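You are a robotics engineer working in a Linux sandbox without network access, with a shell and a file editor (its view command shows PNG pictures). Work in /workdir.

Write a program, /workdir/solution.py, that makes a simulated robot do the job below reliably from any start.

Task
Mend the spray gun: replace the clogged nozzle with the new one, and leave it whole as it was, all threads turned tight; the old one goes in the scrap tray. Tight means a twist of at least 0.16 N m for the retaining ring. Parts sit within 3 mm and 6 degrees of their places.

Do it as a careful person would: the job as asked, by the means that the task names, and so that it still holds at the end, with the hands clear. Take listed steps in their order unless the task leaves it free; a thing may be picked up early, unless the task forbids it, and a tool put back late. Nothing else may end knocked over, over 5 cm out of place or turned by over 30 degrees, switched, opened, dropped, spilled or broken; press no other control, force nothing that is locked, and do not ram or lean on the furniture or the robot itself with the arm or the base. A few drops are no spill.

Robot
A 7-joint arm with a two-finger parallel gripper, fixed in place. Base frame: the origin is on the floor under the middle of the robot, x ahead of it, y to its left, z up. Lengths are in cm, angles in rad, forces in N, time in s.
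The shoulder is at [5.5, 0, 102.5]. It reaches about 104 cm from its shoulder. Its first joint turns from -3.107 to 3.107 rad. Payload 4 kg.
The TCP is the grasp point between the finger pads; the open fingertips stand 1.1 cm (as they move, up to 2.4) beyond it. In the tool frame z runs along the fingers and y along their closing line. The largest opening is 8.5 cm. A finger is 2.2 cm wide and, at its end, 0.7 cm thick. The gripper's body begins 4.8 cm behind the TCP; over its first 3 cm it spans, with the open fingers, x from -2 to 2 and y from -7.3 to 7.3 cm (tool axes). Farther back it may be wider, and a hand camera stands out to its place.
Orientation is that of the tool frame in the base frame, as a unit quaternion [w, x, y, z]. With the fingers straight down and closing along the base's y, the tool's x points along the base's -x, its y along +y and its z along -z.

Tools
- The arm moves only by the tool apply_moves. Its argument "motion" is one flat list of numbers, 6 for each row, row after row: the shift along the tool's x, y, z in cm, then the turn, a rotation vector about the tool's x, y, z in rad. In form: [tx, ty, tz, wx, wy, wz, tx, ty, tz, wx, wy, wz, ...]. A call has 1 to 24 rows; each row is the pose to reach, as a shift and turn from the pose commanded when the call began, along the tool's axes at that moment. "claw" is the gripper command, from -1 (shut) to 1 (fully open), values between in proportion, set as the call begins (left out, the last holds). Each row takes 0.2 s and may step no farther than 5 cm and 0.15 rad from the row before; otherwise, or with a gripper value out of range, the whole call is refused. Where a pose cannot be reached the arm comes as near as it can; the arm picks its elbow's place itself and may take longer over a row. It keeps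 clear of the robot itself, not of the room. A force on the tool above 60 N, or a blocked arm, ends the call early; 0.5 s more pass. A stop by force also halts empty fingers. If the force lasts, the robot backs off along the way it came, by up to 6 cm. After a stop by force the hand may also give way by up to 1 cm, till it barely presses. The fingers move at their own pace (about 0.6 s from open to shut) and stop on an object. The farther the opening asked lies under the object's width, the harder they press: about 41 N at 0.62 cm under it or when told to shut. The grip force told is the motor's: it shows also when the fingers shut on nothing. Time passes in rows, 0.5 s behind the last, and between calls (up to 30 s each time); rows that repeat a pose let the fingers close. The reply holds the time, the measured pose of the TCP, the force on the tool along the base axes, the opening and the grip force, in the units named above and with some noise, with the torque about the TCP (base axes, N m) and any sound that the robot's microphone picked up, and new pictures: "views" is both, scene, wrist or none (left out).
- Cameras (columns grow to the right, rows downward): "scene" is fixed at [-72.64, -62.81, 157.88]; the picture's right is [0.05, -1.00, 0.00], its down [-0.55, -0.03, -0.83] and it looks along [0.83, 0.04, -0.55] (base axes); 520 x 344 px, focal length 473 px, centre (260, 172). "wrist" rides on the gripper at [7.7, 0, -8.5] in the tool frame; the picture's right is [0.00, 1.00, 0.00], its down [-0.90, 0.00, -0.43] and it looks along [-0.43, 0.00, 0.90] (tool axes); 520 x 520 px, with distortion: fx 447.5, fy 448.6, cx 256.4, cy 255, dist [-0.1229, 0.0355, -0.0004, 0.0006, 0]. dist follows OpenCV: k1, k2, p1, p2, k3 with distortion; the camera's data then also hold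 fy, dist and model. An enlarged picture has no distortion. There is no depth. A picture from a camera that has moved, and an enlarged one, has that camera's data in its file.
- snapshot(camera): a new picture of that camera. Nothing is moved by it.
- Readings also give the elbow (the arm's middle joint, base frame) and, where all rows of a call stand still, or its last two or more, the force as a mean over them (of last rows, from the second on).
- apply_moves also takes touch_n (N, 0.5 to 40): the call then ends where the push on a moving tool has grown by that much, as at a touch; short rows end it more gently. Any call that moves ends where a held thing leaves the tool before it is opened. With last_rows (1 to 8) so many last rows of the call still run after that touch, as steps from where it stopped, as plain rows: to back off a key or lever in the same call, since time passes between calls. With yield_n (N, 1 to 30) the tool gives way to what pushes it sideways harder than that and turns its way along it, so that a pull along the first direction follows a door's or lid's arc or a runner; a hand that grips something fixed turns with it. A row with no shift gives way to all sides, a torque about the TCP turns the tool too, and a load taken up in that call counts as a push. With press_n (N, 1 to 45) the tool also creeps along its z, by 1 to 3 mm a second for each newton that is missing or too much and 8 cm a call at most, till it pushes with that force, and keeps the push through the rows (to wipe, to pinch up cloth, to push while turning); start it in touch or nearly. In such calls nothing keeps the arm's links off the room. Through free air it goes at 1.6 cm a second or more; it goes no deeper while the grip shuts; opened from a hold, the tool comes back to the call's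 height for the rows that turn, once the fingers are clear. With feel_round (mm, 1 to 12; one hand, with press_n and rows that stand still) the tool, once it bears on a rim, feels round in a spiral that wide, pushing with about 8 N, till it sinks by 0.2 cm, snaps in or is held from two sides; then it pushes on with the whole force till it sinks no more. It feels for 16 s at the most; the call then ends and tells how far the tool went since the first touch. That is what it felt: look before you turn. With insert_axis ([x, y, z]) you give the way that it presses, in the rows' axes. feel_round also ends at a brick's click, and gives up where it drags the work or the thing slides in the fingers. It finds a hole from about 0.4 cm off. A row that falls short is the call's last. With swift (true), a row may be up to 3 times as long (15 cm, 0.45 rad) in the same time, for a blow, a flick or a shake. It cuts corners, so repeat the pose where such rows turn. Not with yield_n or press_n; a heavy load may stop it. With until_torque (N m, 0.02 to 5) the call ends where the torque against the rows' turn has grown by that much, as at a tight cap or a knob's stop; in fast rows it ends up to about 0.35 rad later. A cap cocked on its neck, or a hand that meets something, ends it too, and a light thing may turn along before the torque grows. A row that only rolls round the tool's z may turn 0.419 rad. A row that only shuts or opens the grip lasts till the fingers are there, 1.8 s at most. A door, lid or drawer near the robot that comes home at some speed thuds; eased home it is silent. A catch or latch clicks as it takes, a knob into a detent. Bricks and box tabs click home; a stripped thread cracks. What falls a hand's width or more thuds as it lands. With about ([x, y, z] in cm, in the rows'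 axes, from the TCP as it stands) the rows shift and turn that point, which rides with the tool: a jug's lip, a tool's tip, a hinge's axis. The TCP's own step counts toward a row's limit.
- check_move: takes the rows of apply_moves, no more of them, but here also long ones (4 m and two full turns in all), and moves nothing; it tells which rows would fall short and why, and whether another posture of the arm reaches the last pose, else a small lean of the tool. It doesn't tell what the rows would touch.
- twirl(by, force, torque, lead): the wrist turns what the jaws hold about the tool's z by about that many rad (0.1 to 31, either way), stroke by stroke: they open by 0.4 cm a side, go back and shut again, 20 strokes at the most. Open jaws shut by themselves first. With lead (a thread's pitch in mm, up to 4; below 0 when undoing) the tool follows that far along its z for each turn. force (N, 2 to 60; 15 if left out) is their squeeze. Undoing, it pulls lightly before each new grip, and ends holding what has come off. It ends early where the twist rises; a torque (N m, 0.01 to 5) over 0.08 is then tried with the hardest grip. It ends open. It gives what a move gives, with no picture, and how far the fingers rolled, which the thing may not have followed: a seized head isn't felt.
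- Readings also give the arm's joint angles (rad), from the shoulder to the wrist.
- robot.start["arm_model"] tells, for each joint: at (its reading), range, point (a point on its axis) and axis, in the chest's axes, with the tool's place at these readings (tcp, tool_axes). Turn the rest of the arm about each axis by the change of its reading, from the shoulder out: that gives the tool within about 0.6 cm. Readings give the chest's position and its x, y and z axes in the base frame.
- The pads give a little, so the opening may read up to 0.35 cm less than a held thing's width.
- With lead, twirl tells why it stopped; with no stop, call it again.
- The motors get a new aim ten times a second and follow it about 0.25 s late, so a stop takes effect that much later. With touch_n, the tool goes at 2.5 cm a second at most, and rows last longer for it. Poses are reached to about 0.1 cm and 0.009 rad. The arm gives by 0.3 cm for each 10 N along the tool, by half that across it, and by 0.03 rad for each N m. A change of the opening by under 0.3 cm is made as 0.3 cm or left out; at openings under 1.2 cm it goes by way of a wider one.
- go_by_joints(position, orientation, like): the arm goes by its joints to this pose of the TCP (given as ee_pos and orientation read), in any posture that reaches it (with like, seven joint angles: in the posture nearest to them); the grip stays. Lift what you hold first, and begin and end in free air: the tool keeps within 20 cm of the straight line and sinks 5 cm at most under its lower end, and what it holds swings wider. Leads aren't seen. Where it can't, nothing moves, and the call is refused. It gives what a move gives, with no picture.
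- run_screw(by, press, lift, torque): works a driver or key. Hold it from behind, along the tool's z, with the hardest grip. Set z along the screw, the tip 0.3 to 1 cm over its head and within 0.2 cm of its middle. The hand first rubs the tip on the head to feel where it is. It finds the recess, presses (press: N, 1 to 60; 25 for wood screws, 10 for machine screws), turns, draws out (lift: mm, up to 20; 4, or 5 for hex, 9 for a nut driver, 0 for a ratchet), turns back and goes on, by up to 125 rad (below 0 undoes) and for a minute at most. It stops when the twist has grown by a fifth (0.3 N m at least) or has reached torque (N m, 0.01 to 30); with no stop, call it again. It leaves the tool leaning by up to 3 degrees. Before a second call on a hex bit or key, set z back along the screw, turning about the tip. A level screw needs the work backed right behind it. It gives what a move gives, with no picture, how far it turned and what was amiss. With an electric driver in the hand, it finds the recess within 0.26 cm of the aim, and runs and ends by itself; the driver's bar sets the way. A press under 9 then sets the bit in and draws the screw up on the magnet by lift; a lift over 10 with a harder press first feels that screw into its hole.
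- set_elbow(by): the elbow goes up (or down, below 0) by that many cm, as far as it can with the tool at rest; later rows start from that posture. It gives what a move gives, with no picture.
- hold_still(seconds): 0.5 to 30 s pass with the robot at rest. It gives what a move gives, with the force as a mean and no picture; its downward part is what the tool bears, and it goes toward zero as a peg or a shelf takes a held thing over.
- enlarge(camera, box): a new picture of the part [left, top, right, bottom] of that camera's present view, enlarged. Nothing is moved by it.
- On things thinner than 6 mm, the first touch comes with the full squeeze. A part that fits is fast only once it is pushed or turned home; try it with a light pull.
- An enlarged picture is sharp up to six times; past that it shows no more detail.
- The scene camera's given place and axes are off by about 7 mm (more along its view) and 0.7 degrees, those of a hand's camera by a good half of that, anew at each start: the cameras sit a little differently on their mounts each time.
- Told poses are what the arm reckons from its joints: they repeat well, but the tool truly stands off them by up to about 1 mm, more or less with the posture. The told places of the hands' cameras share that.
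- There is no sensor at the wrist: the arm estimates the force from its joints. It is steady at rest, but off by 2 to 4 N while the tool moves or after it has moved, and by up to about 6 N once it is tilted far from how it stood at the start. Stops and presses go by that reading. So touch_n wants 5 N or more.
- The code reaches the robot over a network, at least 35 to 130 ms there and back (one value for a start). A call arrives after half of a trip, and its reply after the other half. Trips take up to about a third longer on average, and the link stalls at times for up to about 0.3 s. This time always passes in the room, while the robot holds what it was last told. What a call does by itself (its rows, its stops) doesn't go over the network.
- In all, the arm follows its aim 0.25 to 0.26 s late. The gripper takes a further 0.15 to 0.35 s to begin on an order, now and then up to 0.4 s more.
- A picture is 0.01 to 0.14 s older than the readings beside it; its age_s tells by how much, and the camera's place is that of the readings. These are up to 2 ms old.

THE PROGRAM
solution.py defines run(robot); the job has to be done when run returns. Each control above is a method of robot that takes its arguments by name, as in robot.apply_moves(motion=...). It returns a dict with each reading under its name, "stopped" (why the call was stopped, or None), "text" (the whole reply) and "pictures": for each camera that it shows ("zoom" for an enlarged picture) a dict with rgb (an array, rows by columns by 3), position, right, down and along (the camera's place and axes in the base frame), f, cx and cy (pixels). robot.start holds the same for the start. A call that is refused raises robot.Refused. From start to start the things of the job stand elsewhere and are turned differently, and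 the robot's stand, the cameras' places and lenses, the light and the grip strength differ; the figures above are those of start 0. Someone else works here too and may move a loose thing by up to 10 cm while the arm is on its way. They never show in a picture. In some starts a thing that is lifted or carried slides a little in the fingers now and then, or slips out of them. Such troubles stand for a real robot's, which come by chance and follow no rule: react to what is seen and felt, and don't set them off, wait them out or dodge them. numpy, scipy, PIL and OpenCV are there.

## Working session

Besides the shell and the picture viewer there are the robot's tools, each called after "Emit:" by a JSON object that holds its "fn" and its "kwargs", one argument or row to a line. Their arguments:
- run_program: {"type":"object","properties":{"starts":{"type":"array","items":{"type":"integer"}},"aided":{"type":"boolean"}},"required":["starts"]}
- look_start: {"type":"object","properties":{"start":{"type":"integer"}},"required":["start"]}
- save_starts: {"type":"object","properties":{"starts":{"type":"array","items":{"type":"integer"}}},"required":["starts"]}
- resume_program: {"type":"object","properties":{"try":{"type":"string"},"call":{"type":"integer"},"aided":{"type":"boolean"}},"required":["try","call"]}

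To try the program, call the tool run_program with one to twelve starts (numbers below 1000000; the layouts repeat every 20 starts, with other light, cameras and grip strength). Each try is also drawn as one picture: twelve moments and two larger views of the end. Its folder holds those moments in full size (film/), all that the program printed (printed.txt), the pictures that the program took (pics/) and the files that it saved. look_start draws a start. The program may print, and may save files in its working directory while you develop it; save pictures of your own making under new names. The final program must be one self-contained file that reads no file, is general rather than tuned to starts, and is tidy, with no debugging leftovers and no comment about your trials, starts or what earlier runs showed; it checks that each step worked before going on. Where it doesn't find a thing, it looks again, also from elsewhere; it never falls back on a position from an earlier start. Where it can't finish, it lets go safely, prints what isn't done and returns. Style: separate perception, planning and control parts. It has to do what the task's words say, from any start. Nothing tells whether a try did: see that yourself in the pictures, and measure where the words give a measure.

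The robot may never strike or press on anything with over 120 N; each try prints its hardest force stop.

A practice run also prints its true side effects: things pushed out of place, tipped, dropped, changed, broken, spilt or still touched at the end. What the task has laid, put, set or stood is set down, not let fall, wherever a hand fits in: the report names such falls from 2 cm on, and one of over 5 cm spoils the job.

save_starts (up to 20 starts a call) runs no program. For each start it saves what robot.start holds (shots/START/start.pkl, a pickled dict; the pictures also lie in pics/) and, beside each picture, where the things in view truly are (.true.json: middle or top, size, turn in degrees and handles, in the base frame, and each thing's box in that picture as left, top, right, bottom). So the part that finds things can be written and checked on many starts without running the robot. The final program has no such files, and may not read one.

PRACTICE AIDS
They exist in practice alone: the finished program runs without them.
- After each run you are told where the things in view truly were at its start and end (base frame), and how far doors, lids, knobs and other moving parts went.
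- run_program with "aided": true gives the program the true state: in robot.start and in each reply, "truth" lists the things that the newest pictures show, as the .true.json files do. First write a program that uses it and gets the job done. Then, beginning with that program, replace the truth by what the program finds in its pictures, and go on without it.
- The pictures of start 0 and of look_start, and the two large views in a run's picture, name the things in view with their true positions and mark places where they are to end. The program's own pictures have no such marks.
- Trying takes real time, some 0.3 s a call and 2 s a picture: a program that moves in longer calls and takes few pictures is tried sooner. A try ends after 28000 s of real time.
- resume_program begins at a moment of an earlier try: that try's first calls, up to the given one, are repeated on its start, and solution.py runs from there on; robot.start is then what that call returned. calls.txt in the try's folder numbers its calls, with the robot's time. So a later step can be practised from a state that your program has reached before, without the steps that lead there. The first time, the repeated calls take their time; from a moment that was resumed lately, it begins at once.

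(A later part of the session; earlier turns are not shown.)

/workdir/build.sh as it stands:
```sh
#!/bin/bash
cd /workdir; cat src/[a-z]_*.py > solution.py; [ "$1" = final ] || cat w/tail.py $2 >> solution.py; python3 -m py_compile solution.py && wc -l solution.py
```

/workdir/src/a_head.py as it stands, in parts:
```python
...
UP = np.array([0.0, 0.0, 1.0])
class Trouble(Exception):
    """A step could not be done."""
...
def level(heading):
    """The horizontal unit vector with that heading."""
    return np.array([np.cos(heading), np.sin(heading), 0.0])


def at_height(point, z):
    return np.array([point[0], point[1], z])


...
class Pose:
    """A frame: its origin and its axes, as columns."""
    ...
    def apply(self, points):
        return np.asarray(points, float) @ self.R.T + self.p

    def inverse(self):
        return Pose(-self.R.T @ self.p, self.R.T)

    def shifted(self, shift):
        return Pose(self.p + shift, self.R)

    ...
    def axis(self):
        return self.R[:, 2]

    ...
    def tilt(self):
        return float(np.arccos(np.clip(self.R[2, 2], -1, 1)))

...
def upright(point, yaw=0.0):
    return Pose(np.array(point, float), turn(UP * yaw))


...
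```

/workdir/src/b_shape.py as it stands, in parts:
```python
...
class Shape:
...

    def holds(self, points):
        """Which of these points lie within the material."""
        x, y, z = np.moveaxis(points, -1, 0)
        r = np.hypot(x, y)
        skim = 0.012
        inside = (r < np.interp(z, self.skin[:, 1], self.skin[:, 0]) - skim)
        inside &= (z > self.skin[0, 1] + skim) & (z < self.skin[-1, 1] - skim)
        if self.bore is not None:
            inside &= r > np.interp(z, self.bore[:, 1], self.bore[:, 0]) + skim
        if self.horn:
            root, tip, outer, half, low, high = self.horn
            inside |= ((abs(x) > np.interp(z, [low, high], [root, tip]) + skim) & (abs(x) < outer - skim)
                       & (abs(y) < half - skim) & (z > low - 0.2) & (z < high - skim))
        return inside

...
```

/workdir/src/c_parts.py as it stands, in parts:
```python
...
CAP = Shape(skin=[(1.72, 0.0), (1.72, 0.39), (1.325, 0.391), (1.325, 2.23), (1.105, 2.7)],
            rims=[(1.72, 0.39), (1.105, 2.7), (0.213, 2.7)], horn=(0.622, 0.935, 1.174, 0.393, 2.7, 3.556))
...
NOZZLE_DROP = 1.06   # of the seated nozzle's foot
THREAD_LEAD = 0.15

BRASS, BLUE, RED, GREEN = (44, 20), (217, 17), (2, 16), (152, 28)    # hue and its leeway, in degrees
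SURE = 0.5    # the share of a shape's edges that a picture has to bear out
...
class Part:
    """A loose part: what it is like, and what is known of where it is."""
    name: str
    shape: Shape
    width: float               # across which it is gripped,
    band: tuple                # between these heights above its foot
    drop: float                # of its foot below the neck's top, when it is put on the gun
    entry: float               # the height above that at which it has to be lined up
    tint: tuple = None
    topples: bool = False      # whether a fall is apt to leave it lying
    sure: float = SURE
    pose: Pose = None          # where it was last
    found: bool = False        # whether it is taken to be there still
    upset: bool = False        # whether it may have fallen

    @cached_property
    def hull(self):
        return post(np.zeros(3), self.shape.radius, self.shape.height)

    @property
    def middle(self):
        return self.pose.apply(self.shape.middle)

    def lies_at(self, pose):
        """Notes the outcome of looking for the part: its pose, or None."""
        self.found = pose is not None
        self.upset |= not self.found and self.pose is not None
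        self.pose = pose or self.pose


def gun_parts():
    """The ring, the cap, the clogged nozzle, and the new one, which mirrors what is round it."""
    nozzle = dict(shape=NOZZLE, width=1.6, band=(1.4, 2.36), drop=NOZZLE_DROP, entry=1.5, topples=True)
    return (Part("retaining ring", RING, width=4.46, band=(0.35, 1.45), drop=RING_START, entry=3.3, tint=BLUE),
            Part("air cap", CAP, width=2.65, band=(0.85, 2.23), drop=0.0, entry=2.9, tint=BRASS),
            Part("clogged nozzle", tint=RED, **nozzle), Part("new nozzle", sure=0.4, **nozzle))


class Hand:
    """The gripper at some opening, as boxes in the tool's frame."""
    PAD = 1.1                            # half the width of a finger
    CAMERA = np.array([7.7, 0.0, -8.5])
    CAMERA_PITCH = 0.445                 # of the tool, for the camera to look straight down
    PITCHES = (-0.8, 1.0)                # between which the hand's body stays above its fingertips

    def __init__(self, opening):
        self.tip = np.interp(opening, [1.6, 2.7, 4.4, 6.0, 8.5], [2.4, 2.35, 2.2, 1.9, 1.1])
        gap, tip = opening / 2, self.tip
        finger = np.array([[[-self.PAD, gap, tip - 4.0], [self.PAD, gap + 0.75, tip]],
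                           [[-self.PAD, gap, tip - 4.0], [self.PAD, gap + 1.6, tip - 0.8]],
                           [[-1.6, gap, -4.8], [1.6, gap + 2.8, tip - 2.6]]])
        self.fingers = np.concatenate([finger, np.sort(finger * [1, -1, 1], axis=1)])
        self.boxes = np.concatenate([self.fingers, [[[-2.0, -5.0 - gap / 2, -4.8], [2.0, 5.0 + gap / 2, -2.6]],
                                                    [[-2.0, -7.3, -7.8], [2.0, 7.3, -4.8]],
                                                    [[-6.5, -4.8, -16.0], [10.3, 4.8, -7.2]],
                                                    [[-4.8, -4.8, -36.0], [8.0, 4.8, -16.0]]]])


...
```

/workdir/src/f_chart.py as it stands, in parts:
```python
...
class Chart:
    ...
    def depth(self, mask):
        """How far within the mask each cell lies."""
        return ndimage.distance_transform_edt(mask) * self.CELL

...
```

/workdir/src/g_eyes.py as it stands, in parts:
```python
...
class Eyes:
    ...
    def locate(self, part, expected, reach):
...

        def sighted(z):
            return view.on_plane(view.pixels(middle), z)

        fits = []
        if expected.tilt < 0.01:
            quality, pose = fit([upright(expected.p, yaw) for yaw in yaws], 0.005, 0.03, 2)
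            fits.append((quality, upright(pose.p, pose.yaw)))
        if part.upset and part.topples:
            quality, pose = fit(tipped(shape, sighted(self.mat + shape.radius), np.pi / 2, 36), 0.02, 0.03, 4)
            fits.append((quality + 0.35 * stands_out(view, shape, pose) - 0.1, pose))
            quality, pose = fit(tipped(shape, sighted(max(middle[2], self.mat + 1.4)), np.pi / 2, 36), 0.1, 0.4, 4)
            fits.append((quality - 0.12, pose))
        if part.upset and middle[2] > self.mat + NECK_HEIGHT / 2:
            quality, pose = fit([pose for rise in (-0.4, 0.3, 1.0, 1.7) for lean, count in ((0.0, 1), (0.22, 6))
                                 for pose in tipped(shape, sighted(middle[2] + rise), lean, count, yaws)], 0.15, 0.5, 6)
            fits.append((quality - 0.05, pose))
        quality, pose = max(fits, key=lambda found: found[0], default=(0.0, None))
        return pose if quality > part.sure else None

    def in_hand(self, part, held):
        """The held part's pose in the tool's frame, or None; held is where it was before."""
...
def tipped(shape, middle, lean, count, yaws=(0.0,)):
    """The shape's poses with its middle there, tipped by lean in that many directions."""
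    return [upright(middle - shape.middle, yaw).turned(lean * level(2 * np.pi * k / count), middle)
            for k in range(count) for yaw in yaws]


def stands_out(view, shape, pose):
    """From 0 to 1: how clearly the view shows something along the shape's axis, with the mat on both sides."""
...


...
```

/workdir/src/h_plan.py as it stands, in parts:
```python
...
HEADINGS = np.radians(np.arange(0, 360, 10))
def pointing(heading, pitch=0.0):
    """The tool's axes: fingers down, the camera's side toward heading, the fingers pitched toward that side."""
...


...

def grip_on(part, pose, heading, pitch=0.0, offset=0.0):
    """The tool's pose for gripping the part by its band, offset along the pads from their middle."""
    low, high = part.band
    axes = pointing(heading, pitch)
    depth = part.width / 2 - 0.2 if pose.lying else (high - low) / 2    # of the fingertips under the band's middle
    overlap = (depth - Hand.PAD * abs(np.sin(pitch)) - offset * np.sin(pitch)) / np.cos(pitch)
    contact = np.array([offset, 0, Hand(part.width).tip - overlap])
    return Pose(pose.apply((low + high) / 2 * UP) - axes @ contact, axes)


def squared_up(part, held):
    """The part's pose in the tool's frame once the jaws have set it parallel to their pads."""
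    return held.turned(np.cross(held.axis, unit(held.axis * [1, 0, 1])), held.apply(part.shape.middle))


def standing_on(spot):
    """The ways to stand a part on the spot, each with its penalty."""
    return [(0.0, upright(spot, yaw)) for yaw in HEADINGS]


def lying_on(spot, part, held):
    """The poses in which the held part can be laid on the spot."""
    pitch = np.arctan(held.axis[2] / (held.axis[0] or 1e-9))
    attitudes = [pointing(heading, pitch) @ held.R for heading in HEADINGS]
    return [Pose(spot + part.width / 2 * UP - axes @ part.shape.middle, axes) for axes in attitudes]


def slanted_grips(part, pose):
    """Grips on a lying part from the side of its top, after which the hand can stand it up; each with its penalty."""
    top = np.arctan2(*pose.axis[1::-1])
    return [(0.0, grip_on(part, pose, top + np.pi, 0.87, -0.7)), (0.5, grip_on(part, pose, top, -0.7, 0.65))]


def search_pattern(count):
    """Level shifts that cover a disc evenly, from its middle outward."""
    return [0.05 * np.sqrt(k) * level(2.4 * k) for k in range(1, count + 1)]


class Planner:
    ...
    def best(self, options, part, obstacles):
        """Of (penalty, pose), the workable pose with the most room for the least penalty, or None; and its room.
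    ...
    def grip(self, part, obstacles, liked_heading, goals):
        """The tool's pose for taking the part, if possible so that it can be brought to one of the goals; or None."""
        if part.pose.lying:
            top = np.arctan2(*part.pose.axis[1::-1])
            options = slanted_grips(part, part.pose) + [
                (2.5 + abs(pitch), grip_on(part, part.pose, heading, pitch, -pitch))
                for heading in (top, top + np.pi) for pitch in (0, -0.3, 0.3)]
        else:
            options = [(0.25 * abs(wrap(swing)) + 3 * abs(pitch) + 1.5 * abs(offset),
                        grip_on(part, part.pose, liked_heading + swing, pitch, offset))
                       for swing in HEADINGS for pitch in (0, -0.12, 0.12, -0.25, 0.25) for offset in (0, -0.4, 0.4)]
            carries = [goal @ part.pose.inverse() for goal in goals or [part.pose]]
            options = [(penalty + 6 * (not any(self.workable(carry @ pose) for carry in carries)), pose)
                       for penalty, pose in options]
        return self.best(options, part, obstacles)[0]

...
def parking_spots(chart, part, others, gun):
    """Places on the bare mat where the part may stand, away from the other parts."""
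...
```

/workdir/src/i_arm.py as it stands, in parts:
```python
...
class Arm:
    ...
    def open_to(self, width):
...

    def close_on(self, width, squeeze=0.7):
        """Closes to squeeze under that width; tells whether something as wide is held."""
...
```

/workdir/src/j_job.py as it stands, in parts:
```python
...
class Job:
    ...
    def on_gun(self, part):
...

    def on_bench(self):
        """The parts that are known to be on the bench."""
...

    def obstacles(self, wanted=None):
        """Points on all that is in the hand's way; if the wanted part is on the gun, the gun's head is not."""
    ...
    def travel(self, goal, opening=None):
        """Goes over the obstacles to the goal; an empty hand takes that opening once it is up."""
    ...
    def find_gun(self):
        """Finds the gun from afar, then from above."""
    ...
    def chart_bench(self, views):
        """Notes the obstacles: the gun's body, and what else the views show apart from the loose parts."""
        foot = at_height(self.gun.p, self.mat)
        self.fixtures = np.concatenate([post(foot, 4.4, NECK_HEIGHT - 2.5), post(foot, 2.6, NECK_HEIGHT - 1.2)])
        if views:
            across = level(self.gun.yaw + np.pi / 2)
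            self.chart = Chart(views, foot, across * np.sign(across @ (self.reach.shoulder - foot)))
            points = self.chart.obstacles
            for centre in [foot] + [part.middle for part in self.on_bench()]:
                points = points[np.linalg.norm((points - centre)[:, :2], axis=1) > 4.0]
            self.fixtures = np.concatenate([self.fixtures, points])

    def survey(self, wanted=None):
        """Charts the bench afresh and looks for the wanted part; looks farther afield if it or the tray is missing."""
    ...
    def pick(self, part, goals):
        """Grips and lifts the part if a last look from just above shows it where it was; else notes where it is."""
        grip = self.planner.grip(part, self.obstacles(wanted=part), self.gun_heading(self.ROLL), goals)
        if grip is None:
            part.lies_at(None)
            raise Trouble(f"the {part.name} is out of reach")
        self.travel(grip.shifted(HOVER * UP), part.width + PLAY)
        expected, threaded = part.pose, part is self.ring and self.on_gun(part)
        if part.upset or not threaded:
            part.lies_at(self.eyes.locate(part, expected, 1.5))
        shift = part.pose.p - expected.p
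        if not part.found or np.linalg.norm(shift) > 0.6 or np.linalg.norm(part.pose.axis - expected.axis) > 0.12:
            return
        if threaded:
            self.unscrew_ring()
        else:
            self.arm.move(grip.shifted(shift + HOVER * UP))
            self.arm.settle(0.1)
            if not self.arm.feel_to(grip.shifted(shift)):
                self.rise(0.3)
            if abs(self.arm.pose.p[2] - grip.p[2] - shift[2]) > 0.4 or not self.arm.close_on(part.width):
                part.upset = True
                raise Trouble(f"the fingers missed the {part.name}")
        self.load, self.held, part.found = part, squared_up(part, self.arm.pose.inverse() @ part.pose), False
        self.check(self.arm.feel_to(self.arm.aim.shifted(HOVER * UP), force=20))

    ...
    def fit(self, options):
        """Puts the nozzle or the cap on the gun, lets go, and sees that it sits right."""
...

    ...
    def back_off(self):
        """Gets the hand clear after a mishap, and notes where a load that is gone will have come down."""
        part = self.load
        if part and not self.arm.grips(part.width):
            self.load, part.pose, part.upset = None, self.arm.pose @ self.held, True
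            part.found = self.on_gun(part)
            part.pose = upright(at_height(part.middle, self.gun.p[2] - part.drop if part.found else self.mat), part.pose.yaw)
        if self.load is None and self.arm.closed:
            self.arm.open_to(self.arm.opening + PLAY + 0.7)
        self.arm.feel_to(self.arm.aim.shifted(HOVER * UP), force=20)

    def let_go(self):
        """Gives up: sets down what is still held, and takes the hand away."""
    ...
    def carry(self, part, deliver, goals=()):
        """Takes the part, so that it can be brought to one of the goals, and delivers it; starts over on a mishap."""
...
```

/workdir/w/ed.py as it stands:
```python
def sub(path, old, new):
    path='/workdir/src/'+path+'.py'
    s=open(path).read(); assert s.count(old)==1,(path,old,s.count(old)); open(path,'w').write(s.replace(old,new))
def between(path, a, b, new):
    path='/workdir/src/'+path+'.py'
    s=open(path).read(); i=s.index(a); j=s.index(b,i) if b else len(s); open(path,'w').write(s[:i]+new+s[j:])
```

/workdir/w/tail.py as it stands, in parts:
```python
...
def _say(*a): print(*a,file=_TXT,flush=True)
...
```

View /workdir/w/m.png

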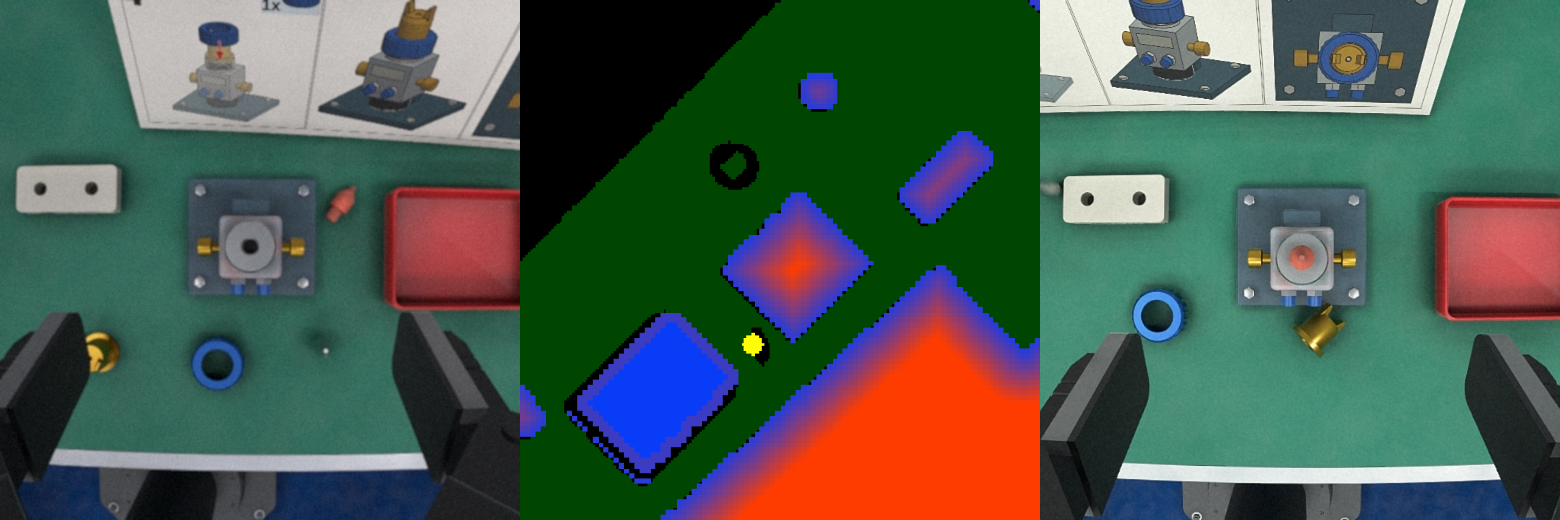

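```bash
cd /workdir/w; cat > e3.py <<'E'
from ed import *
sub('b_shape', '''    def holds(self, points):''', '''    def depth(self, tilt):
        """How far its lowest point lies under its middle at that tilt."""
        return (self.skin[:, 0] * np.sin(tilt) + (self.middle[2] - self.skin[:, 1]) * np.cos(tilt)).max()

    def holds(self, points):''')
sub('c_parts', '''    topples: bool = False      # whether a fall is apt to leave it lying
''', '''    toppled: float = None      # its tilt on its side, if a fall is apt to leave it so
''')
sub('c_parts', 'entry=1.5, topples=True)', 'entry=1.5, toppled=np.pi / 2)')
sub('c_parts', 'drop=0.0, entry=2.9, tint=BRASS),', 'drop=0.0, entry=2.9, tint=BRASS, toppled=1.77),')
sub('c_parts', 'PITCHES = (-0.8, 1.0)                #', 'PITCHES = (-0.82, 1.06)              #')
sub('g_eyes', '''        if part.upset and part.topples:
            quality, pose = fit(tipped(shape, sighted(self.mat + shape.radius), np.pi / 2, 36), 0.02, 0.03, 4)
            fits.append((quality + 0.35 * stands_out(view, shape, pose) - 0.1, pose))
            quality, pose = fit(tipped(shape, sighted(max(middle[2], self.mat + 1.4)), np.pi / 2, 36), 0.1, 0.4, 4)
            fits.append((quality - 0.12, pose))
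''', '''        if part.upset and part.toppled:
            low = self.mat + shape.depth(part.toppled)
            quality, pose = fit(tipped(shape, sighted(low), part.toppled, 36, yaws[::2]), 0.02, 0.03, 4)
            fits.append((quality + 0.35 * stands_out(view, shape, pose) - 0.1, pose))
            quality, pose = fit(tipped(shape, sighted(max(middle[2], low + 0.6)), part.toppled, 36, yaws[::2]), 0.1, 0.4, 4)
            fits.append((quality - 0.12, pose))
''')
between('h_plan', 'def grip_on(', 'def squared_up', '''def grip_on(part, pose, heading, pitch=0.0, offset=0.0):
    """The tool's pose for gripping a standing part by its band, offset along the pads from their middle."""
    low, high = part.band
    axes = pointing(heading, pitch)
    overlap = ((high - low) / 2 - Hand.PAD * abs(np.sin(pitch)) - offset * np.sin(pitch)) / np.cos(pitch)
    contact = np.array([offset, 0, Hand(part.width).tip - overlap])
    return Pose(pose.apply((low + high) / 2 * UP) - axes @ contact, axes)


def grip_on_lying(part, pose, side, slant, askew=0.0):
    """The tool's pose for gripping a lying part, with the fingers slanted toward its foot and clear of any flange there.

    side is 1 to have the camera over the part's foot, and -1 to have it over its top.
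    """
    shape, top = part.shape, np.arctan2(*pose.axis[1::-1])
    axes = pointing(top + askew + np.pi * (side > 0), side * slant)
    tips = np.array([[x, 0, Hand(part.width).tip] for x in (-Hand.PAD, Hand.PAD)]) @ axes.T
    ground = pose.apply(shape.middle)[2] - shape.depth(pose.tilt)
    flange = shape.skin[shape.skin[:, 0] > part.width / 2 + 0.1, 1].max(initial=0.0)
    along = flange + 0.4 - (tips @ level(top)).min()
    return Pose(at_height(pose.p, ground + 0.2 - tips[:, 2].min()) + along * level(top), axes)


''')
sub('h_plan', 'Pose(spot + part.width / 2 * UP - axes', 'Pose(spot + part.shape.radius * UP - axes')
between('h_plan', 'def slanted_grips', 'def search_pattern', '''def slanted_grips(part, pose):
    """Grips on a lying part after which the hand can stand it up, each with its penalty."""
    return [(0.0, grip_on_lying(part, pose, 1, part.toppled - 0.73)), (0.5, grip_on_lying(part, pose, -1, part.toppled - 0.88))]


''')
sub('h_plan', '''            top = np.arctan2(*part.pose.axis[1::-1])
            options = slanted_grips(part, part.pose) + [
                (2.5 + abs(pitch), grip_on(part, part.pose, heading, pitch, -pitch))
                for heading in (top, top + np.pi) for pitch in (0, -0.3, 0.3)]
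''', '''            options = slanted_grips(part, part.pose) + [
                (2.5 + abs(slant) + 4 * abs(askew), grip_on_lying(part, part.pose, side, slant, askew))
                for side in (-1, 1) for slant in (0, -0.3, 0.3, 0.6) for askew in (0, -0.25, 0.25, -0.45, 0.45)]
''')
sub('j_job', '''            self.fixtures = np.concatenate([self.fixtures, points])
''', '''            points[np.linalg.norm((points - foot)[:, :2], axis=1) < PLATE_REACH, 2] = self.mat + PLATE_HEIGHT
            self.fixtures = np.concatenate([self.fixtures, points])
''')
sub('c_parts', '''THREAD_LEAD = 0.15
''', '''THREAD_LEAD = 0.15
PLATE_REACH, PLATE_HEIGHT = 8.5, 1.2    # of the plate that the gun is bolted to
''')
sub('j_job', '''            self.load, part.pose, part.upset = None, self.arm.pose @ self.held, True
            part.found = self.on_gun(part)
            part.pose = upright(at_height(part.middle, self.gun.p[2] - part.drop if part.found else self.mat), part.pose.yaw)
''', '''            last = self.arm.pose @ self.held
            self.load, part.upset = None, True
            part.found = np.linalg.norm((last.p - self.gun.p)[:2]) < 6.0
            part.pose = upright(self.gun.p - part.drop * UP if part.found else at_height(last.p, self.mat), last.yaw)
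''')
sub('j_job', '''                part.upset = True
                raise Trouble(f"the fingers missed the {part.name}")''', '''                part.lies_at(None)
                raise Trouble(f"the fingers missed the {part.name}")''')
E
python3 e3.py; cd ..; cat > w/x_cap.py <<'E'
def _scenario(robot):
    job=Job(robot); job.find_gun(); job.survey(job.new)
    rng=np.random.default_rng(int(abs(job.gun.p[0])*100)+2)
    job.carry(job.ring,job.park); job.carry(job.cap,job.park); job.carry(job.cap,lambda:None)
    for k in range(3):
        arm=job.arm
        try:
            opts=[(rng.uniform(0,3),p) for s in parking_spots(job.chart,job.cap,job.on_bench(),job.gun)[:40:8] for p in
                  [Pose(s+2.2*UP-R@job.held.R@CAP.middle,R@job.held.R) for h in HEADINGS[::2] for R in [pointing(h,1.05)]]]
            opts=[(c,(p@job.held.inverse()).shifted(1.0*UP)) for c,p in opts]
            pose,_=job.planner.best(opts,job.cap,job.obstacles())
            job.travel(pose); arm.open_to(4.0); arm.close_on(2.65)
        except Trouble as e: print('real',e)
        _say('#### DROPPED',k); t=arm.reading['time']
        try:
            job.back_off(); job.survey(job.cap); print('tilt',round(np.degrees(job.cap.pose.tilt)),end=' ')
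            job.carry(job.cap,lambda:job.measure_only(),[job.gun])
            print(k,'ok',round(arm.reading['time']-t),np.round(job.held.axis,2))
        except Trouble as e:
            print(k,'failed',e); break
    job.let_go()
def _m(self): self.held=self.eyes.in_hand(self.load,self.held) or self.held
Job.measure_only=_m
_run=_scenario
Job.TRIES=3
E
./build.sh dev w/x_cap.py
```

```text
1622 solution.py
```

Emit:
{"fn": "run_program", "kwargs": {
  "starts": [0,3,7],
  "aided": true
}}

```text
start 0: the program ran to its end; ended at 539 s after 243 calls; force stops 0; side effects: none; picture: runs/023_start0/film.png
truly, at the start (base frame, cm): new nozzle middle [39.1, -49.7, 75.7], turned 118.0 degrees; air cap middle [30.4, -61.5, 84.4], turned -135.0 degrees; retaining ring middle [30.4, -61.5, 82.5], turned -135.0 degrees; scrap tray top [17.7, -74.2, 74.4], turned -135.0 degrees
truly, at the end (base frame, cm): new nozzle middle [39.1, -49.7, 75.7], turned 118.0 degrees; air cap middle [28.8, -47.1, 75.8], turned 95.0 degrees; retaining ring middle [22.4, -54.5, 74.8], turned 156.0 degrees; clogged nozzle middle [30.4, -61.5, 83.2], turned -134.0 degrees; scrap tray top [17.7, -74.2, 74.4], turned -135.0 degrees; masking cap middle [50.8, -31.2, 76.6], turned -135.0 degrees; scrap tray middle [17.7, -74.2, 75.5], turned -135.0 degrees; medium masking plug middle [57.9, -36.8, 76.1], turned -135.0 degrees; leaflet middle [37.4, -80.5, 87.3], turned -135.0 degrees; medium masking plug middle [61.6, -33.2, 76.1], turned -135.0 degrees
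Mishap: the air cap slipped out of the fingers.
Mishap: the air cap slipped out of the fingers.
tilt 100 0 ok 100 [-0. -0. -1.]
1 failed the air cap is nowhere to be seen

start 3: the program ran to its end; ended at 465 s after 206 calls; force stops 0; side effects: none; picture: runs/023_start3/film.png
truly, at the start (base frame, cm): new nozzle middle [26.1, -33.0, 75.7], turned 165.0 degrees; air cap middle [30.4, -40.3, 84.4], turned -135.0 degrees; retaining ring middle [30.4, -40.3, 82.5], turned -135.0 degrees; scrap tray top [17.7, -53.0, 74.4], turned -135.0 degrees; scrap tray middle [17.7, -53.0, 75.5], turned -135.0 degrees; leaflet middle [39.3, -61.9, 87.3], turned -129.0 degrees
truly, at the end (base frame, cm): new nozzle middle [26.1, -33.0, 75.7], turned 165.0 degrees; air cap middle [19.4, -38.3, 75.8], turned 19.0 degrees; retaining ring middle [36.5, -29.3, 74.8], turned -154.0 degrees; clogged nozzle middle [30.5, -40.3, 83.2], turned -133.0 degrees; scrap tray top [17.7, -53.0, 74.4], turned -135.0 degrees; scrap tray middle [17.7, -53.0, 75.5], turned -135.0 degrees; leaflet middle [39.3, -61.9, 87.3], turned -129.0 degrees
Mishap: the air cap slipped out of the fingers.
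tilt 101 0 ok 92 [-0.  0. -1.]
real the arm was stopped: it fell short
1 failed the air cap is nowhere to be seen

start 7: the program ran to its end; ended at 473 s after 217 calls; force stops 0; side effects: none; picture: runs/023_start7/film.png
truly, at the start (base frame, cm): new nozzle middle [53.7, -32.6, 75.7], turned -114.0 degrees; air cap middle [33.9, -43.8, 84.4], turned -135.0 degrees; retaining ring middle [33.9, -43.8, 82.5], turned -135.0 degrees; scrap tray top [21.2, -56.6, 74.4], turned -135.0 degrees; scrap tray middle [21.2, -56.6, 75.5], turned -135.0 degrees
truly, at the end (base frame, cm): new nozzle middle [53.7, -32.6, 75.7], turned -114.0 degrees; air cap middle [38.9, -32.9, 75.8], turned 0.0 degrees; retaining ring middle [25.9, -35.8, 74.8], turned -3.0 degrees; clogged nozzle middle [34.0, -43.9, 83.2], turned -135.0 degrees; scrap tray top [21.2, -56.6, 74.4], turned -135.0 degrees; leaflet middle [56.7, -52.8, 87.3], turned -136.0 degrees; scrap tray middle [21.2, -56.6, 75.5], turned -135.0 degrees
tilt 98 0 ok 134 [ 0. -0. -1.]
real the arm was stopped: it fell short
1 failed the air cap is nowhere to be seen
```

```bash
cd /workdir; for s in 0 3 7; do grep -n "out of reach\|held thing\|DROPPED" runs/023_start$s/trace.txt | cut -c1-330; done; grep -B3 -A6 "DROPPED 1" runs/023_start0/trace.txt | cut -c1-160;  awk '/DROPPED 0/{f=1} /DROPPED 1/{f=0} f' runs/023_start7/trace.txt | grep  "FIT\|truth air\|HELD\|LOWER" | cut -c1-150
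```

```text
176:96 t=191.8 carry/take/pick apply_moves 11 {'touch_n': 20} [30.29, -61.48, 89.01] [1.2, 0.2, 1.0] -0.12 2.01 0.0 stopped in row 8: the held thing left the tool; the commanded pose is now the measured one [('stopped in row 8', 'the held thing left the tool; the commanded pose is now the measured one')]
247:132 t=257.5 carry/take/pick apply_moves 11 {'touch_n': 20} [30.29, -48.49, 80.6] [1.0, 0.7, 0.8] -0.11 1.97 0.1 stopped in row 8: the held thing left the tool; the commanded pose is now the measured one [('stopped in row 8', 'the held thing left the tool; the commanded pose is now the measured one')]
296:#### DROPPED 0
409:#### DROPPED 1
575:237 t=526.8 let_go/park/set_down/lower apply_moves 2  [30.34, -48.5, 78.03] [1.1, -0.6, 0.9] 0.04 1.77 0.0 stopped in row 2: the held thing left the tool; the commanded pose is now the measured one [('stopped in row 2', 'the held thing left the tool; the commanded pose is now the measured one')]
169:89 t=176.1 carry/take/pick apply_moves 11 {'touch_n': 20} [30.42, -40.29, 90.31] [-1.0, 0.5, 0.3] -0.04 1.55 0.1 stopped in row 11: the held thing left the tool; the commanded pose is now the measured one [('stopped in row 11', 'the held thing left the tool; the commanded pose is now the measured one')]
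240:#### DROPPED 0
340:166 t=346.3 travel apply_moves 20  [26.74, -25.73, 81.08] [-0.6, -0.5, 0.6] 0.15 2.56 37.7  [('out of reach, approached as far as the arm can', 'row 9 (row 9: joint 4 at its end (1 is at the shoulder); short by 0.1 cm and 0.087 rad)')]
341:#### DROPPED 1
204:110 t=212.2  apply_moves 1 {'claw': -0.54} [38.84, -34.78, 78.06] [2.5, 1.6, 0.7] -0.39 1.96 0.2 stopped in row 1: the held thing left the tool; the commanded pose is now the measured one [('stopped in row 1', 'the held thing left the tool; the commanded pose is now the measured one')]
205:#### DROPPED 0
316:165 t=332.1 carry/take/pick/travel set_elbow  {'by': 15.39} [34.94, -28.56, 81.74] [1.4, 2.6, -0.8] -0.17 4.0 0.1  [('out of reach, approached as far as the arm can', 'row 1')]
334:174 t=348.2 travel set_elbow  {'by': 10.25} [33.93, -28.96, 81.79] [0.7, 0.1, -2.2] -0.1 2.65 18.4  [('out of reach, approached as far as the arm can', 'row 1')]
335:175 t=352.7 travel apply_moves 17  [25.74, -38.62, 81.95] [0.4, 1.1, -0.7] -0.24 2.65 17.5  [('out of reach, approached as far as the arm can', 'row 11 (row 11: joint 4 at its end (1 is at the shoulder); short by 1.1 cm and 0.07 rad)')]
336:#### DROPPED 1
198 t=413.8 travel apply_moves 2  [28.47, -45.76, 77.95] [-1.0, -0.4, 1.1] 0.26 2.65 40.5  
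199 t=415.1  apply_moves 1 {'claw': -0.06} [28.48, -45.76, 77.95] [-1.3, -0.4, 1.2] 0.32 4.05 0.0  
200 t=416.9  apply_moves 1 {'claw': -0.54} [28.44, -45.77, 78.19] [-1.3, 1.4, 5.5] -0.03 2.45 23.3  
#### DROPPED 1
201 t=419.6 back_off apply_moves 11 {'touch_n': 20} [28.48, -45.71, 82.45] [-2.3, -0.1, 2.2] 0.19 2.35 20.9  
202 t=423.2 survey/overlook/travel apply_moves 9  [37.93, -49.2, 102.0] [1.2, 1.0, -0.8] -0.07 2.35 20.9  
203 t= survey/look snapshot  {'camera': 'wrist'} None None 0 None None  [('taken', '')]
        truth new nozzle [39.1, -49.7, 75.7] 118.0 0
        truth air cap [37.2, -48.5, 99.7] 92.0 53
        truth retaining ring [22.4, -54.5, 74.8] 156.0 0
        truth air cap [39.6, -34.2, 75.4] 128.0 100
        truth air cap [39.6, -34.2, 75.4] 128.0 100
     FIT ['CAP'] 0.19 p=[39.76, -34.71, 74.06] axis=[-0.007, -0.002, 1.0] yaw=133.0
     FIT ['CAP'] 0.57 p=[38.4, -35.38, 75.68] axis=[0.674, 0.725, -0.142] yaw=-62.8
     FIT ['CAP'] 0.68 p=[38.38, -35.38, 75.54] axis=[0.672, 0.726, -0.143] yaw=-43.8
        truth air cap [39.6, -34.2, 75.4] 128.0 100
        truth air cap [39.6, -34.2, 75.4] 128.0 100
        truth air cap [39.6, -34.2, 75.4] 128.0 100
     FIT ['CAP'] 0.68 p=[38.53, -35.42, 75.83] axis=[0.67, 0.721, -0.177] yaw=-56.5
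     FIT ['CAP'] 0.84 p=[38.53, -35.42, 75.83] axis=[0.669, 0.722, -0.178] yaw=-52.6
        truth air cap [18.1, -42.9, 80.1] -80.0 90
     FIT ['CAP'] 0.6 p=[19.86, -42.68, 80.25] axis=[-0.988, -0.155, -0.009] yaw=98.2
     HELD air cap p=[-1.99, -0.14, 0.65] axis=[0.982, 0.021, 0.187] yaw=105.4 change [-0.07, -0.18, -0.08] 1.4 -0.1
        truth air cap [18.0, -42.8, 80.1] -78.0 89
     LOWER air cap 0.08
        truth air cap [17.7, -42.7, 75.4] -89.0 100
     FIT ['CAP'] 0.6 p=[19.37, -42.45, 75.76] axis=[-0.972, -0.172, -0.16] yaw=57.6
     FIT ['CAP'] 0.6 p=[19.37, -42.45, 75.76] axis=[-0.972, -0.174, -0.159] yaw=54.6
        truth air cap [17.7, -42.7, 75.4] -89.0 100
     FIT ['CAP'] 0.66 p=[19.33, -42.44, 75.79] axis=[-0.973, -0.167, -0.157] yaw=91.7
     FIT ['CAP'] 0.7 p=[19.33, -42.45, 75.81] axis=[-0.972, -0.173, -0.156] yaw=91.4
        truth air cap [33.9, -28.8, 80.2] -27.0 1
     FIT ['CAP'] 0.83 p=[34.07, -28.82, 78.47] axis=[-0.007, 0.008, 1.0] yaw=152.4
     HELD air cap p=[1.29, 0.04, 3.14] axis=[-0.638, -0.007, -0.77] yaw=-126.9 change [0.06, 0.03, 0.01] 0.5 2.1
        truth air cap [33.8, -28.8, 80.3] -29.0 0
     LOWER air cap -0.05
        truth air cap [33.8, -28.8, 75.8] -29.0 0
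     FIT ['CAP'] 0.86 p=[33.9, -28.92, 74.08] axis=[-0.0, -0.001, 1.0] yaw=150.7
        truth air cap [33.9, -28.8, 80.3] -29.0 0
     FIT ['CAP'] 0.85 p=[34.01, -28.95, 78.57] axis=[0.003, -0.002, 1.0] yaw=151.3
     HELD air cap p=[0.01, -0.07, 3.23] axis=[0.0, -0.005, -1.0] yaw=115.6 change [-0.0, -0.1, -0.0] 0.4 0.4
```

```bash
cd /workdir; ./build.sh dev w/x_drop.py
```

```text
1644 solution.py
```

Emit:
{"fn": "run_program", "kwargs": {
  "starts": [5,7,10,11,12,13],
  "aided": true
}}

```text
start 5: the program ran to its end; ended at 299 s after 193 calls; force stops 0; side effects: gn ring on the floor; picture: runs/024_start5/film.png
truly, at the start (base frame, cm): new nozzle middle [40.7, -35.0, 75.7], turned -88.0 degrees; air cap middle [33.9, -50.9, 84.4], turned -135.0 degrees; retaining ring middle [33.9, -50.9, 82.5], turned -135.0 degrees; scrap tray top [21.2, -63.6, 74.4], turned -135.0 degrees; masking cap middle [54.4, -20.6, 76.6], turned -135.0 degrees; leaflet middle [51.9, -59.8, 87.3], turned -136.0 degrees; masking cap middle [59.4, -20.5, 76.6], turned -135.0 degrees; medium masking plug middle [61.4, -26.2, 76.1], turned -135.0 degrees; masking cap middle [59.5, -15.5, 76.6], turned -135.0 degrees
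truly, at the end (base frame, cm): new nozzle middle [40.7, -35.0, 75.7], turned -88.0 degrees; air cap middle [34.1, -50.8, 84.4], turned -135.0 degrees; clogged nozzle middle [34.0, -50.9, 83.2], turned -135.0 degrees; scrap tray top [21.2, -63.6, 74.4], turned -135.0 degrees; masking cap middle [54.4, -20.6, 76.6], turned -135.0 degrees; masking cap middle [59.4, -20.5, 76.6], turned -135.0 degrees; medium masking plug middle [61.4, -26.2, 76.1], turned -135.0 degrees; masking cap middle [59.5, -15.5, 76.6], turned -135.0 degrees; medium masking plug middle [65.1, -22.6, 76.1], turned -135.0 degrees; large masking plug middle [66.8, -27.9, 76.1], turned -135.0 degrees; leaflet middle [51.9, -59.8, 87.3], turned -136.0 degrees
inject retaining ring way4/31 | Mishap: the retaining ring slipped out of the fingers.
Mishap: the retaining ring is nowhere to be seen.
Mishap: the retaining ring is nowhere to be seen.
Mishap: the retaining ring is nowhere to be seen.
Mishap: the retaining ring is nowhere to be seen.
Stopped: the retaining ring could not be brought to its place. Not done: take the retaining ring off; take the air cap off; put the clogged nozzle in the scrap tray; fit the new nozzle; put the air cap back and tighten the ring.

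start 7: the program ran to its end; ended at 468 s after 245 calls; force stops 0; side effects: none; picture: runs/024_start7/film.png
truly, at the start (base frame, cm): new nozzle middle [53.7, -32.6, 75.7], turned -114.0 degrees; air cap middle [33.9, -43.8, 84.4], turned -135.0 degrees; retaining ring middle [33.9, -43.8, 82.5], turned -135.0 degrees; scrap tray top [21.2, -56.6, 74.4], turned -135.0 degrees; scrap tray middle [21.2, -56.6, 75.5], turned -135.0 degrees
truly, at the end (base frame, cm): new nozzle middle [40.2, -35.8, 74.8], turned -89.0 degrees; air cap middle [27.0, -35.8, 75.8], turned 110.0 degrees; retaining ring middle [39.0, -31.8, 74.8], turned 19.0 degrees; clogged nozzle middle [21.9, -55.9, 76.1], turned -83.0 degrees; scrap tray top [21.2, -56.6, 74.4], turned -135.0 degrees; scrap tray middle [21.2, -56.6, 75.5], turned -135.0 degrees
inject retaining ring way18/31 | Mishap: the retaining ring slipped out of the fingers.
ok 168
inject air cap way1/5 | Mishap: the air cap slipped out of the fingers.
ok 82
inject clogged nozzle way5/8 | Mishap: the clogged nozzle slipped out of the fingers.
ok 66
inject new nozzle way1/8 | Mishap: the new nozzle slipped out of the fingers.
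Mishap: the new nozzle is out of reach.
Mishap: the new nozzle is out of reach.
Mishap: the new nozzle is out of reach.
Mishap: the new nozzle is out of reach.
Stopped: the new nozzle could not be brought to its place. Not done: fit the new nozzle; put the air cap back and tighten the ring.

start 10: the program ran to its end; ended at 560 s after 288 calls; force stops 0; side effects: none; picture: runs/024_start10/film.png
truly, at the start (base frame, cm): new nozzle middle [17.7, -55.7, 75.7], turned 168.0 degrees; air cap middle [23.3, -61.5, 84.4], turned -135.0 degrees; retaining ring middle [23.3, -61.5, 82.5], turned -135.0 degrees; scrap tray top [10.6, -74.2, 74.4], turned -135.0 degrees; masking cap middle [43.8, -31.2, 76.6], turned -135.0 degrees; masking cap middle [48.8, -31.1, 76.6], turned -135.0 degrees; masking cap middle [48.9, -26.1, 76.6], turned -135.0 degrees; medium masking plug middle [50.8, -36.9, 76.1], turned -135.0 degrees; medium masking plug middle [54.5, -33.2, 76.1], turned -135.0 degrees; large masking plug middle [56.2, -38.5, 76.1], turned -135.0 degrees
truly, at the end (base frame, cm): new nozzle middle [20.9, -59.1, 78.9], turned 150.0 degrees; air cap middle [29.4, -51.5, 75.8], turned 171.0 degrees; retaining ring middle [10.3, -60.5, 74.8], turned -21.0 degrees; clogged nozzle middle [12.3, -72.4, 76.1], turned 120.0 degrees; scrap tray top [10.6, -74.3, 74.4], turned -135.0 degrees; leaflet middle [31.7, -81.3, 87.3], turned -132.0 degrees; scrap tray middle [10.6, -74.3, 75.5], turned -135.0 degrees
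inject retaining ring way4/5 | Mishap: the retaining ring slipped out of the fingers.
ok 164
inject air cap way1/5 | Mishap: the air cap slipped out of the fingers.
ok 76
inject clogged nozzle way7/22 | Mishap: the clogged nozzle slipped out of the fingers.
ok 78
inject new nozzle way5/10 | Mishap: the new nozzle slipped out of the fingers.
Mishap: the new nozzle is nowhere to be seen.
Mishap: the new nozzle is nowhere to be seen.
Mishap: the new nozzle is out of reach.
Mishap: the new nozzle is out of reach.
Stopped: the new nozzle could not be brought to its place. Not done: fit the new nozzle; put the air cap back and tighten the ring.

start 11: the program ran to its end; ended at 481 s after 213 calls; force stops 0; side effects: none; picture: runs/024_start11/film.png
truly, at the start (base frame, cm): new nozzle middle [36.0, -44.9, 75.7], turned 0.0 degrees; air cap middle [26.9, -43.8, 84.4], turned -135.0 degrees; retaining ring middle [26.9, -43.8, 82.5], turned -135.0 degrees; scrap tray top [14.1, -56.6, 74.4], turned -135.0 degrees; scrap tray middle [14.1, -56.6, 75.5], turned -135.0 degrees
truly, at the end (base frame, cm): new nozzle middle [36.0, -44.9, 75.7], turned 0.0 degrees; air cap middle [15.1, -47.1, 75.4], turned -69.0 degrees; retaining ring middle [32.9, -32.9, 74.8], turned 177.0 degrees; clogged nozzle middle [26.9, -43.9, 83.2], turned -136.0 degrees; scrap tray top [14.2, -56.6, 74.4], turned -135.0 degrees; scrap tray middle [14.2, -56.6, 75.5], turned -135.0 degrees; leaflet middle [42.6, -56.4, 87.3], turned -136.0 degrees
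inject retaining ring way19/33 | Mishap: the retaining ring slipped out of the fingers.
ok 188
inject air cap way2/5 | Mishap: the air cap slipped out of the fingers.
Mishap: the arm was stopped: it fell short.
Mishap: the air cap slipped out of the fingers.
Mishap: the arm was stopped: it fell short.
Mishap: the air cap slipped out of the fingers.
Stopped: the air cap could not be brought to its place. Not done: take the air cap off; put the clogged nozzle in the scrap tray; fit the new nozzle; put the air cap back and tighten the ring.

start 12: the program ran to its end; ended at 322 s after 210 calls; force stops 0; side effects: none; picture: runs/024_start12/film.png
truly, at the start (base frame, cm): new nozzle middle [26.9, -39.4, 75.7], turned 135.0 degrees; air cap middle [26.9, -50.9, 84.4], turned -135.0 degrees; retaining ring middle [26.9, -50.9, 82.5], turned -135.0 degrees; scrap tray top [14.1, -63.6, 74.4], turned -135.0 degrees; masking cap middle [47.3, -20.6, 76.6], turned -135.0 degrees; masking cap middle [52.3, -20.5, 76.6], turned -135.0 degrees; medium masking plug middle [54.4, -26.2, 76.1], turned -135.0 degrees; masking cap middle [52.4, -15.5, 76.6], turned -135.0 degrees; medium masking plug middle [58.0, -22.6, 76.1], turned -135.0 degrees; large masking plug middle [59.7, -27.9, 76.1], turned -135.0 degrees; leaflet middle [39.2, -67.2, 87.3], turned -130.0 degrees
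truly, at the end (base frame, cm): new nozzle middle [26.9, -39.4, 75.7], turned 135.0 degrees; air cap middle [26.9, -50.9, 84.4], turned -135.0 degrees; retaining ring middle [23.6, -41.3, 74.8], turned -154.0 degrees; scrap tray top [14.1, -63.6, 74.4], turned -135.0 degrees; masking cap middle [47.3, -20.6, 76.6], turned -135.0 degrees; masking cap middle [52.3, -20.5, 76.6], turned -135.0 degrees; medium masking plug middle [54.4, -26.2, 76.1], turned -135.0 degrees; masking cap middle [52.4, -15.5, 76.6], turned -135.0 degrees; medium masking plug middle [58.0, -22.6, 76.1], turned -135.0 degrees; large masking plug middle [59.7, -27.9, 76.1], turned -135.0 degrees
inject retaining ring way8/33 | Mishap: the retaining ring slipped out of the fingers.
Mishap: the retaining ring is nowhere to be seen.
Mishap: the retaining ring is nowhere to be seen.
Mishap: the retaining ring is nowhere to be seen.
Mishap: the retaining ring is nowhere to be seen.
Stopped: the retaining ring could not be brought to its place. Not done: take the retaining ring off; take the air cap off; put the clogged nozzle in the scrap tray; fit the new nozzle; put the air cap back and tighten the ring.

start 13: the program ran to its end; ended at 661 s after 336 calls; force stops 0; side effects: none; picture: runs/024_start13/film.png
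truly, at the start (base frame, cm): new nozzle middle [27.3, -40.9, 75.7], turned 45.0 degrees; air cap middle [26.9, -58.0, 84.4], turned -135.0 degrees; retaining ring middle [26.9, -58.0, 82.5], turned -135.0 degrees; scrap tray top [14.1, -70.7, 74.4], turned -135.0 degrees; masking cap middle [47.3, -27.7, 76.6], turned -135.0 degrees; masking cap middle [52.3, -27.6, 76.6], turned -135.0 degrees; medium masking plug middle [54.4, -33.3, 76.1], turned -135.0 degrees; masking cap middle [52.4, -22.6, 76.6], turned -135.0 degrees; medium masking plug middle [58.0, -29.6, 76.1], turned -135.0 degrees; large masking plug middle [59.7, -35.0, 76.1], turned -135.0 degrees; leaflet middle [50.0, -65.0, 87.3], turned -130.0 degrees
truly, at the end (base frame, cm): new nozzle middle [23.7, -52.6, 74.8], turned -118.0 degrees; air cap middle [28.1, -45.1, 75.8], turned -68.0 degrees; retaining ring middle [15.8, -54.0, 74.8], turned -166.0 degrees; clogged nozzle middle [15.8, -69.1, 76.1], turned -150.0 degrees; scrap tray top [14.1, -70.7, 74.4], turned -135.0 degrees; scrap tray middle [14.1, -70.7, 75.5], turned -135.0 degrees
inject retaining ring way13/33 | Mishap: the retaining ring slipped out of the fingers.
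ok 194
inject air cap way3/5 | Mishap: the air cap slipped out of the fingers.
ok 77
inject clogged nozzle way0/6 | Mishap: the clogged nozzle slipped out of the fingers.
Mishap: the clogged nozzle slipped out of the fingers.
Mishap: the fingers missed the clogged nozzle.
Mishap: the clogged nozzle slipped out of the fingers.
ok 242
inject new nozzle way3/6 | Mishap: the new nozzle slipped out of the fingers.
Mishap: the new nozzle is out of reach.
Mishap: the new nozzle is out of reach.
Mishap: the new nozzle is out of reach.
Mishap: the new nozzle is out of reach.
Stopped: the new nozzle could not be brought to its place. Not done: fit the new nozzle; put the air cap back and tighten the ring.
```

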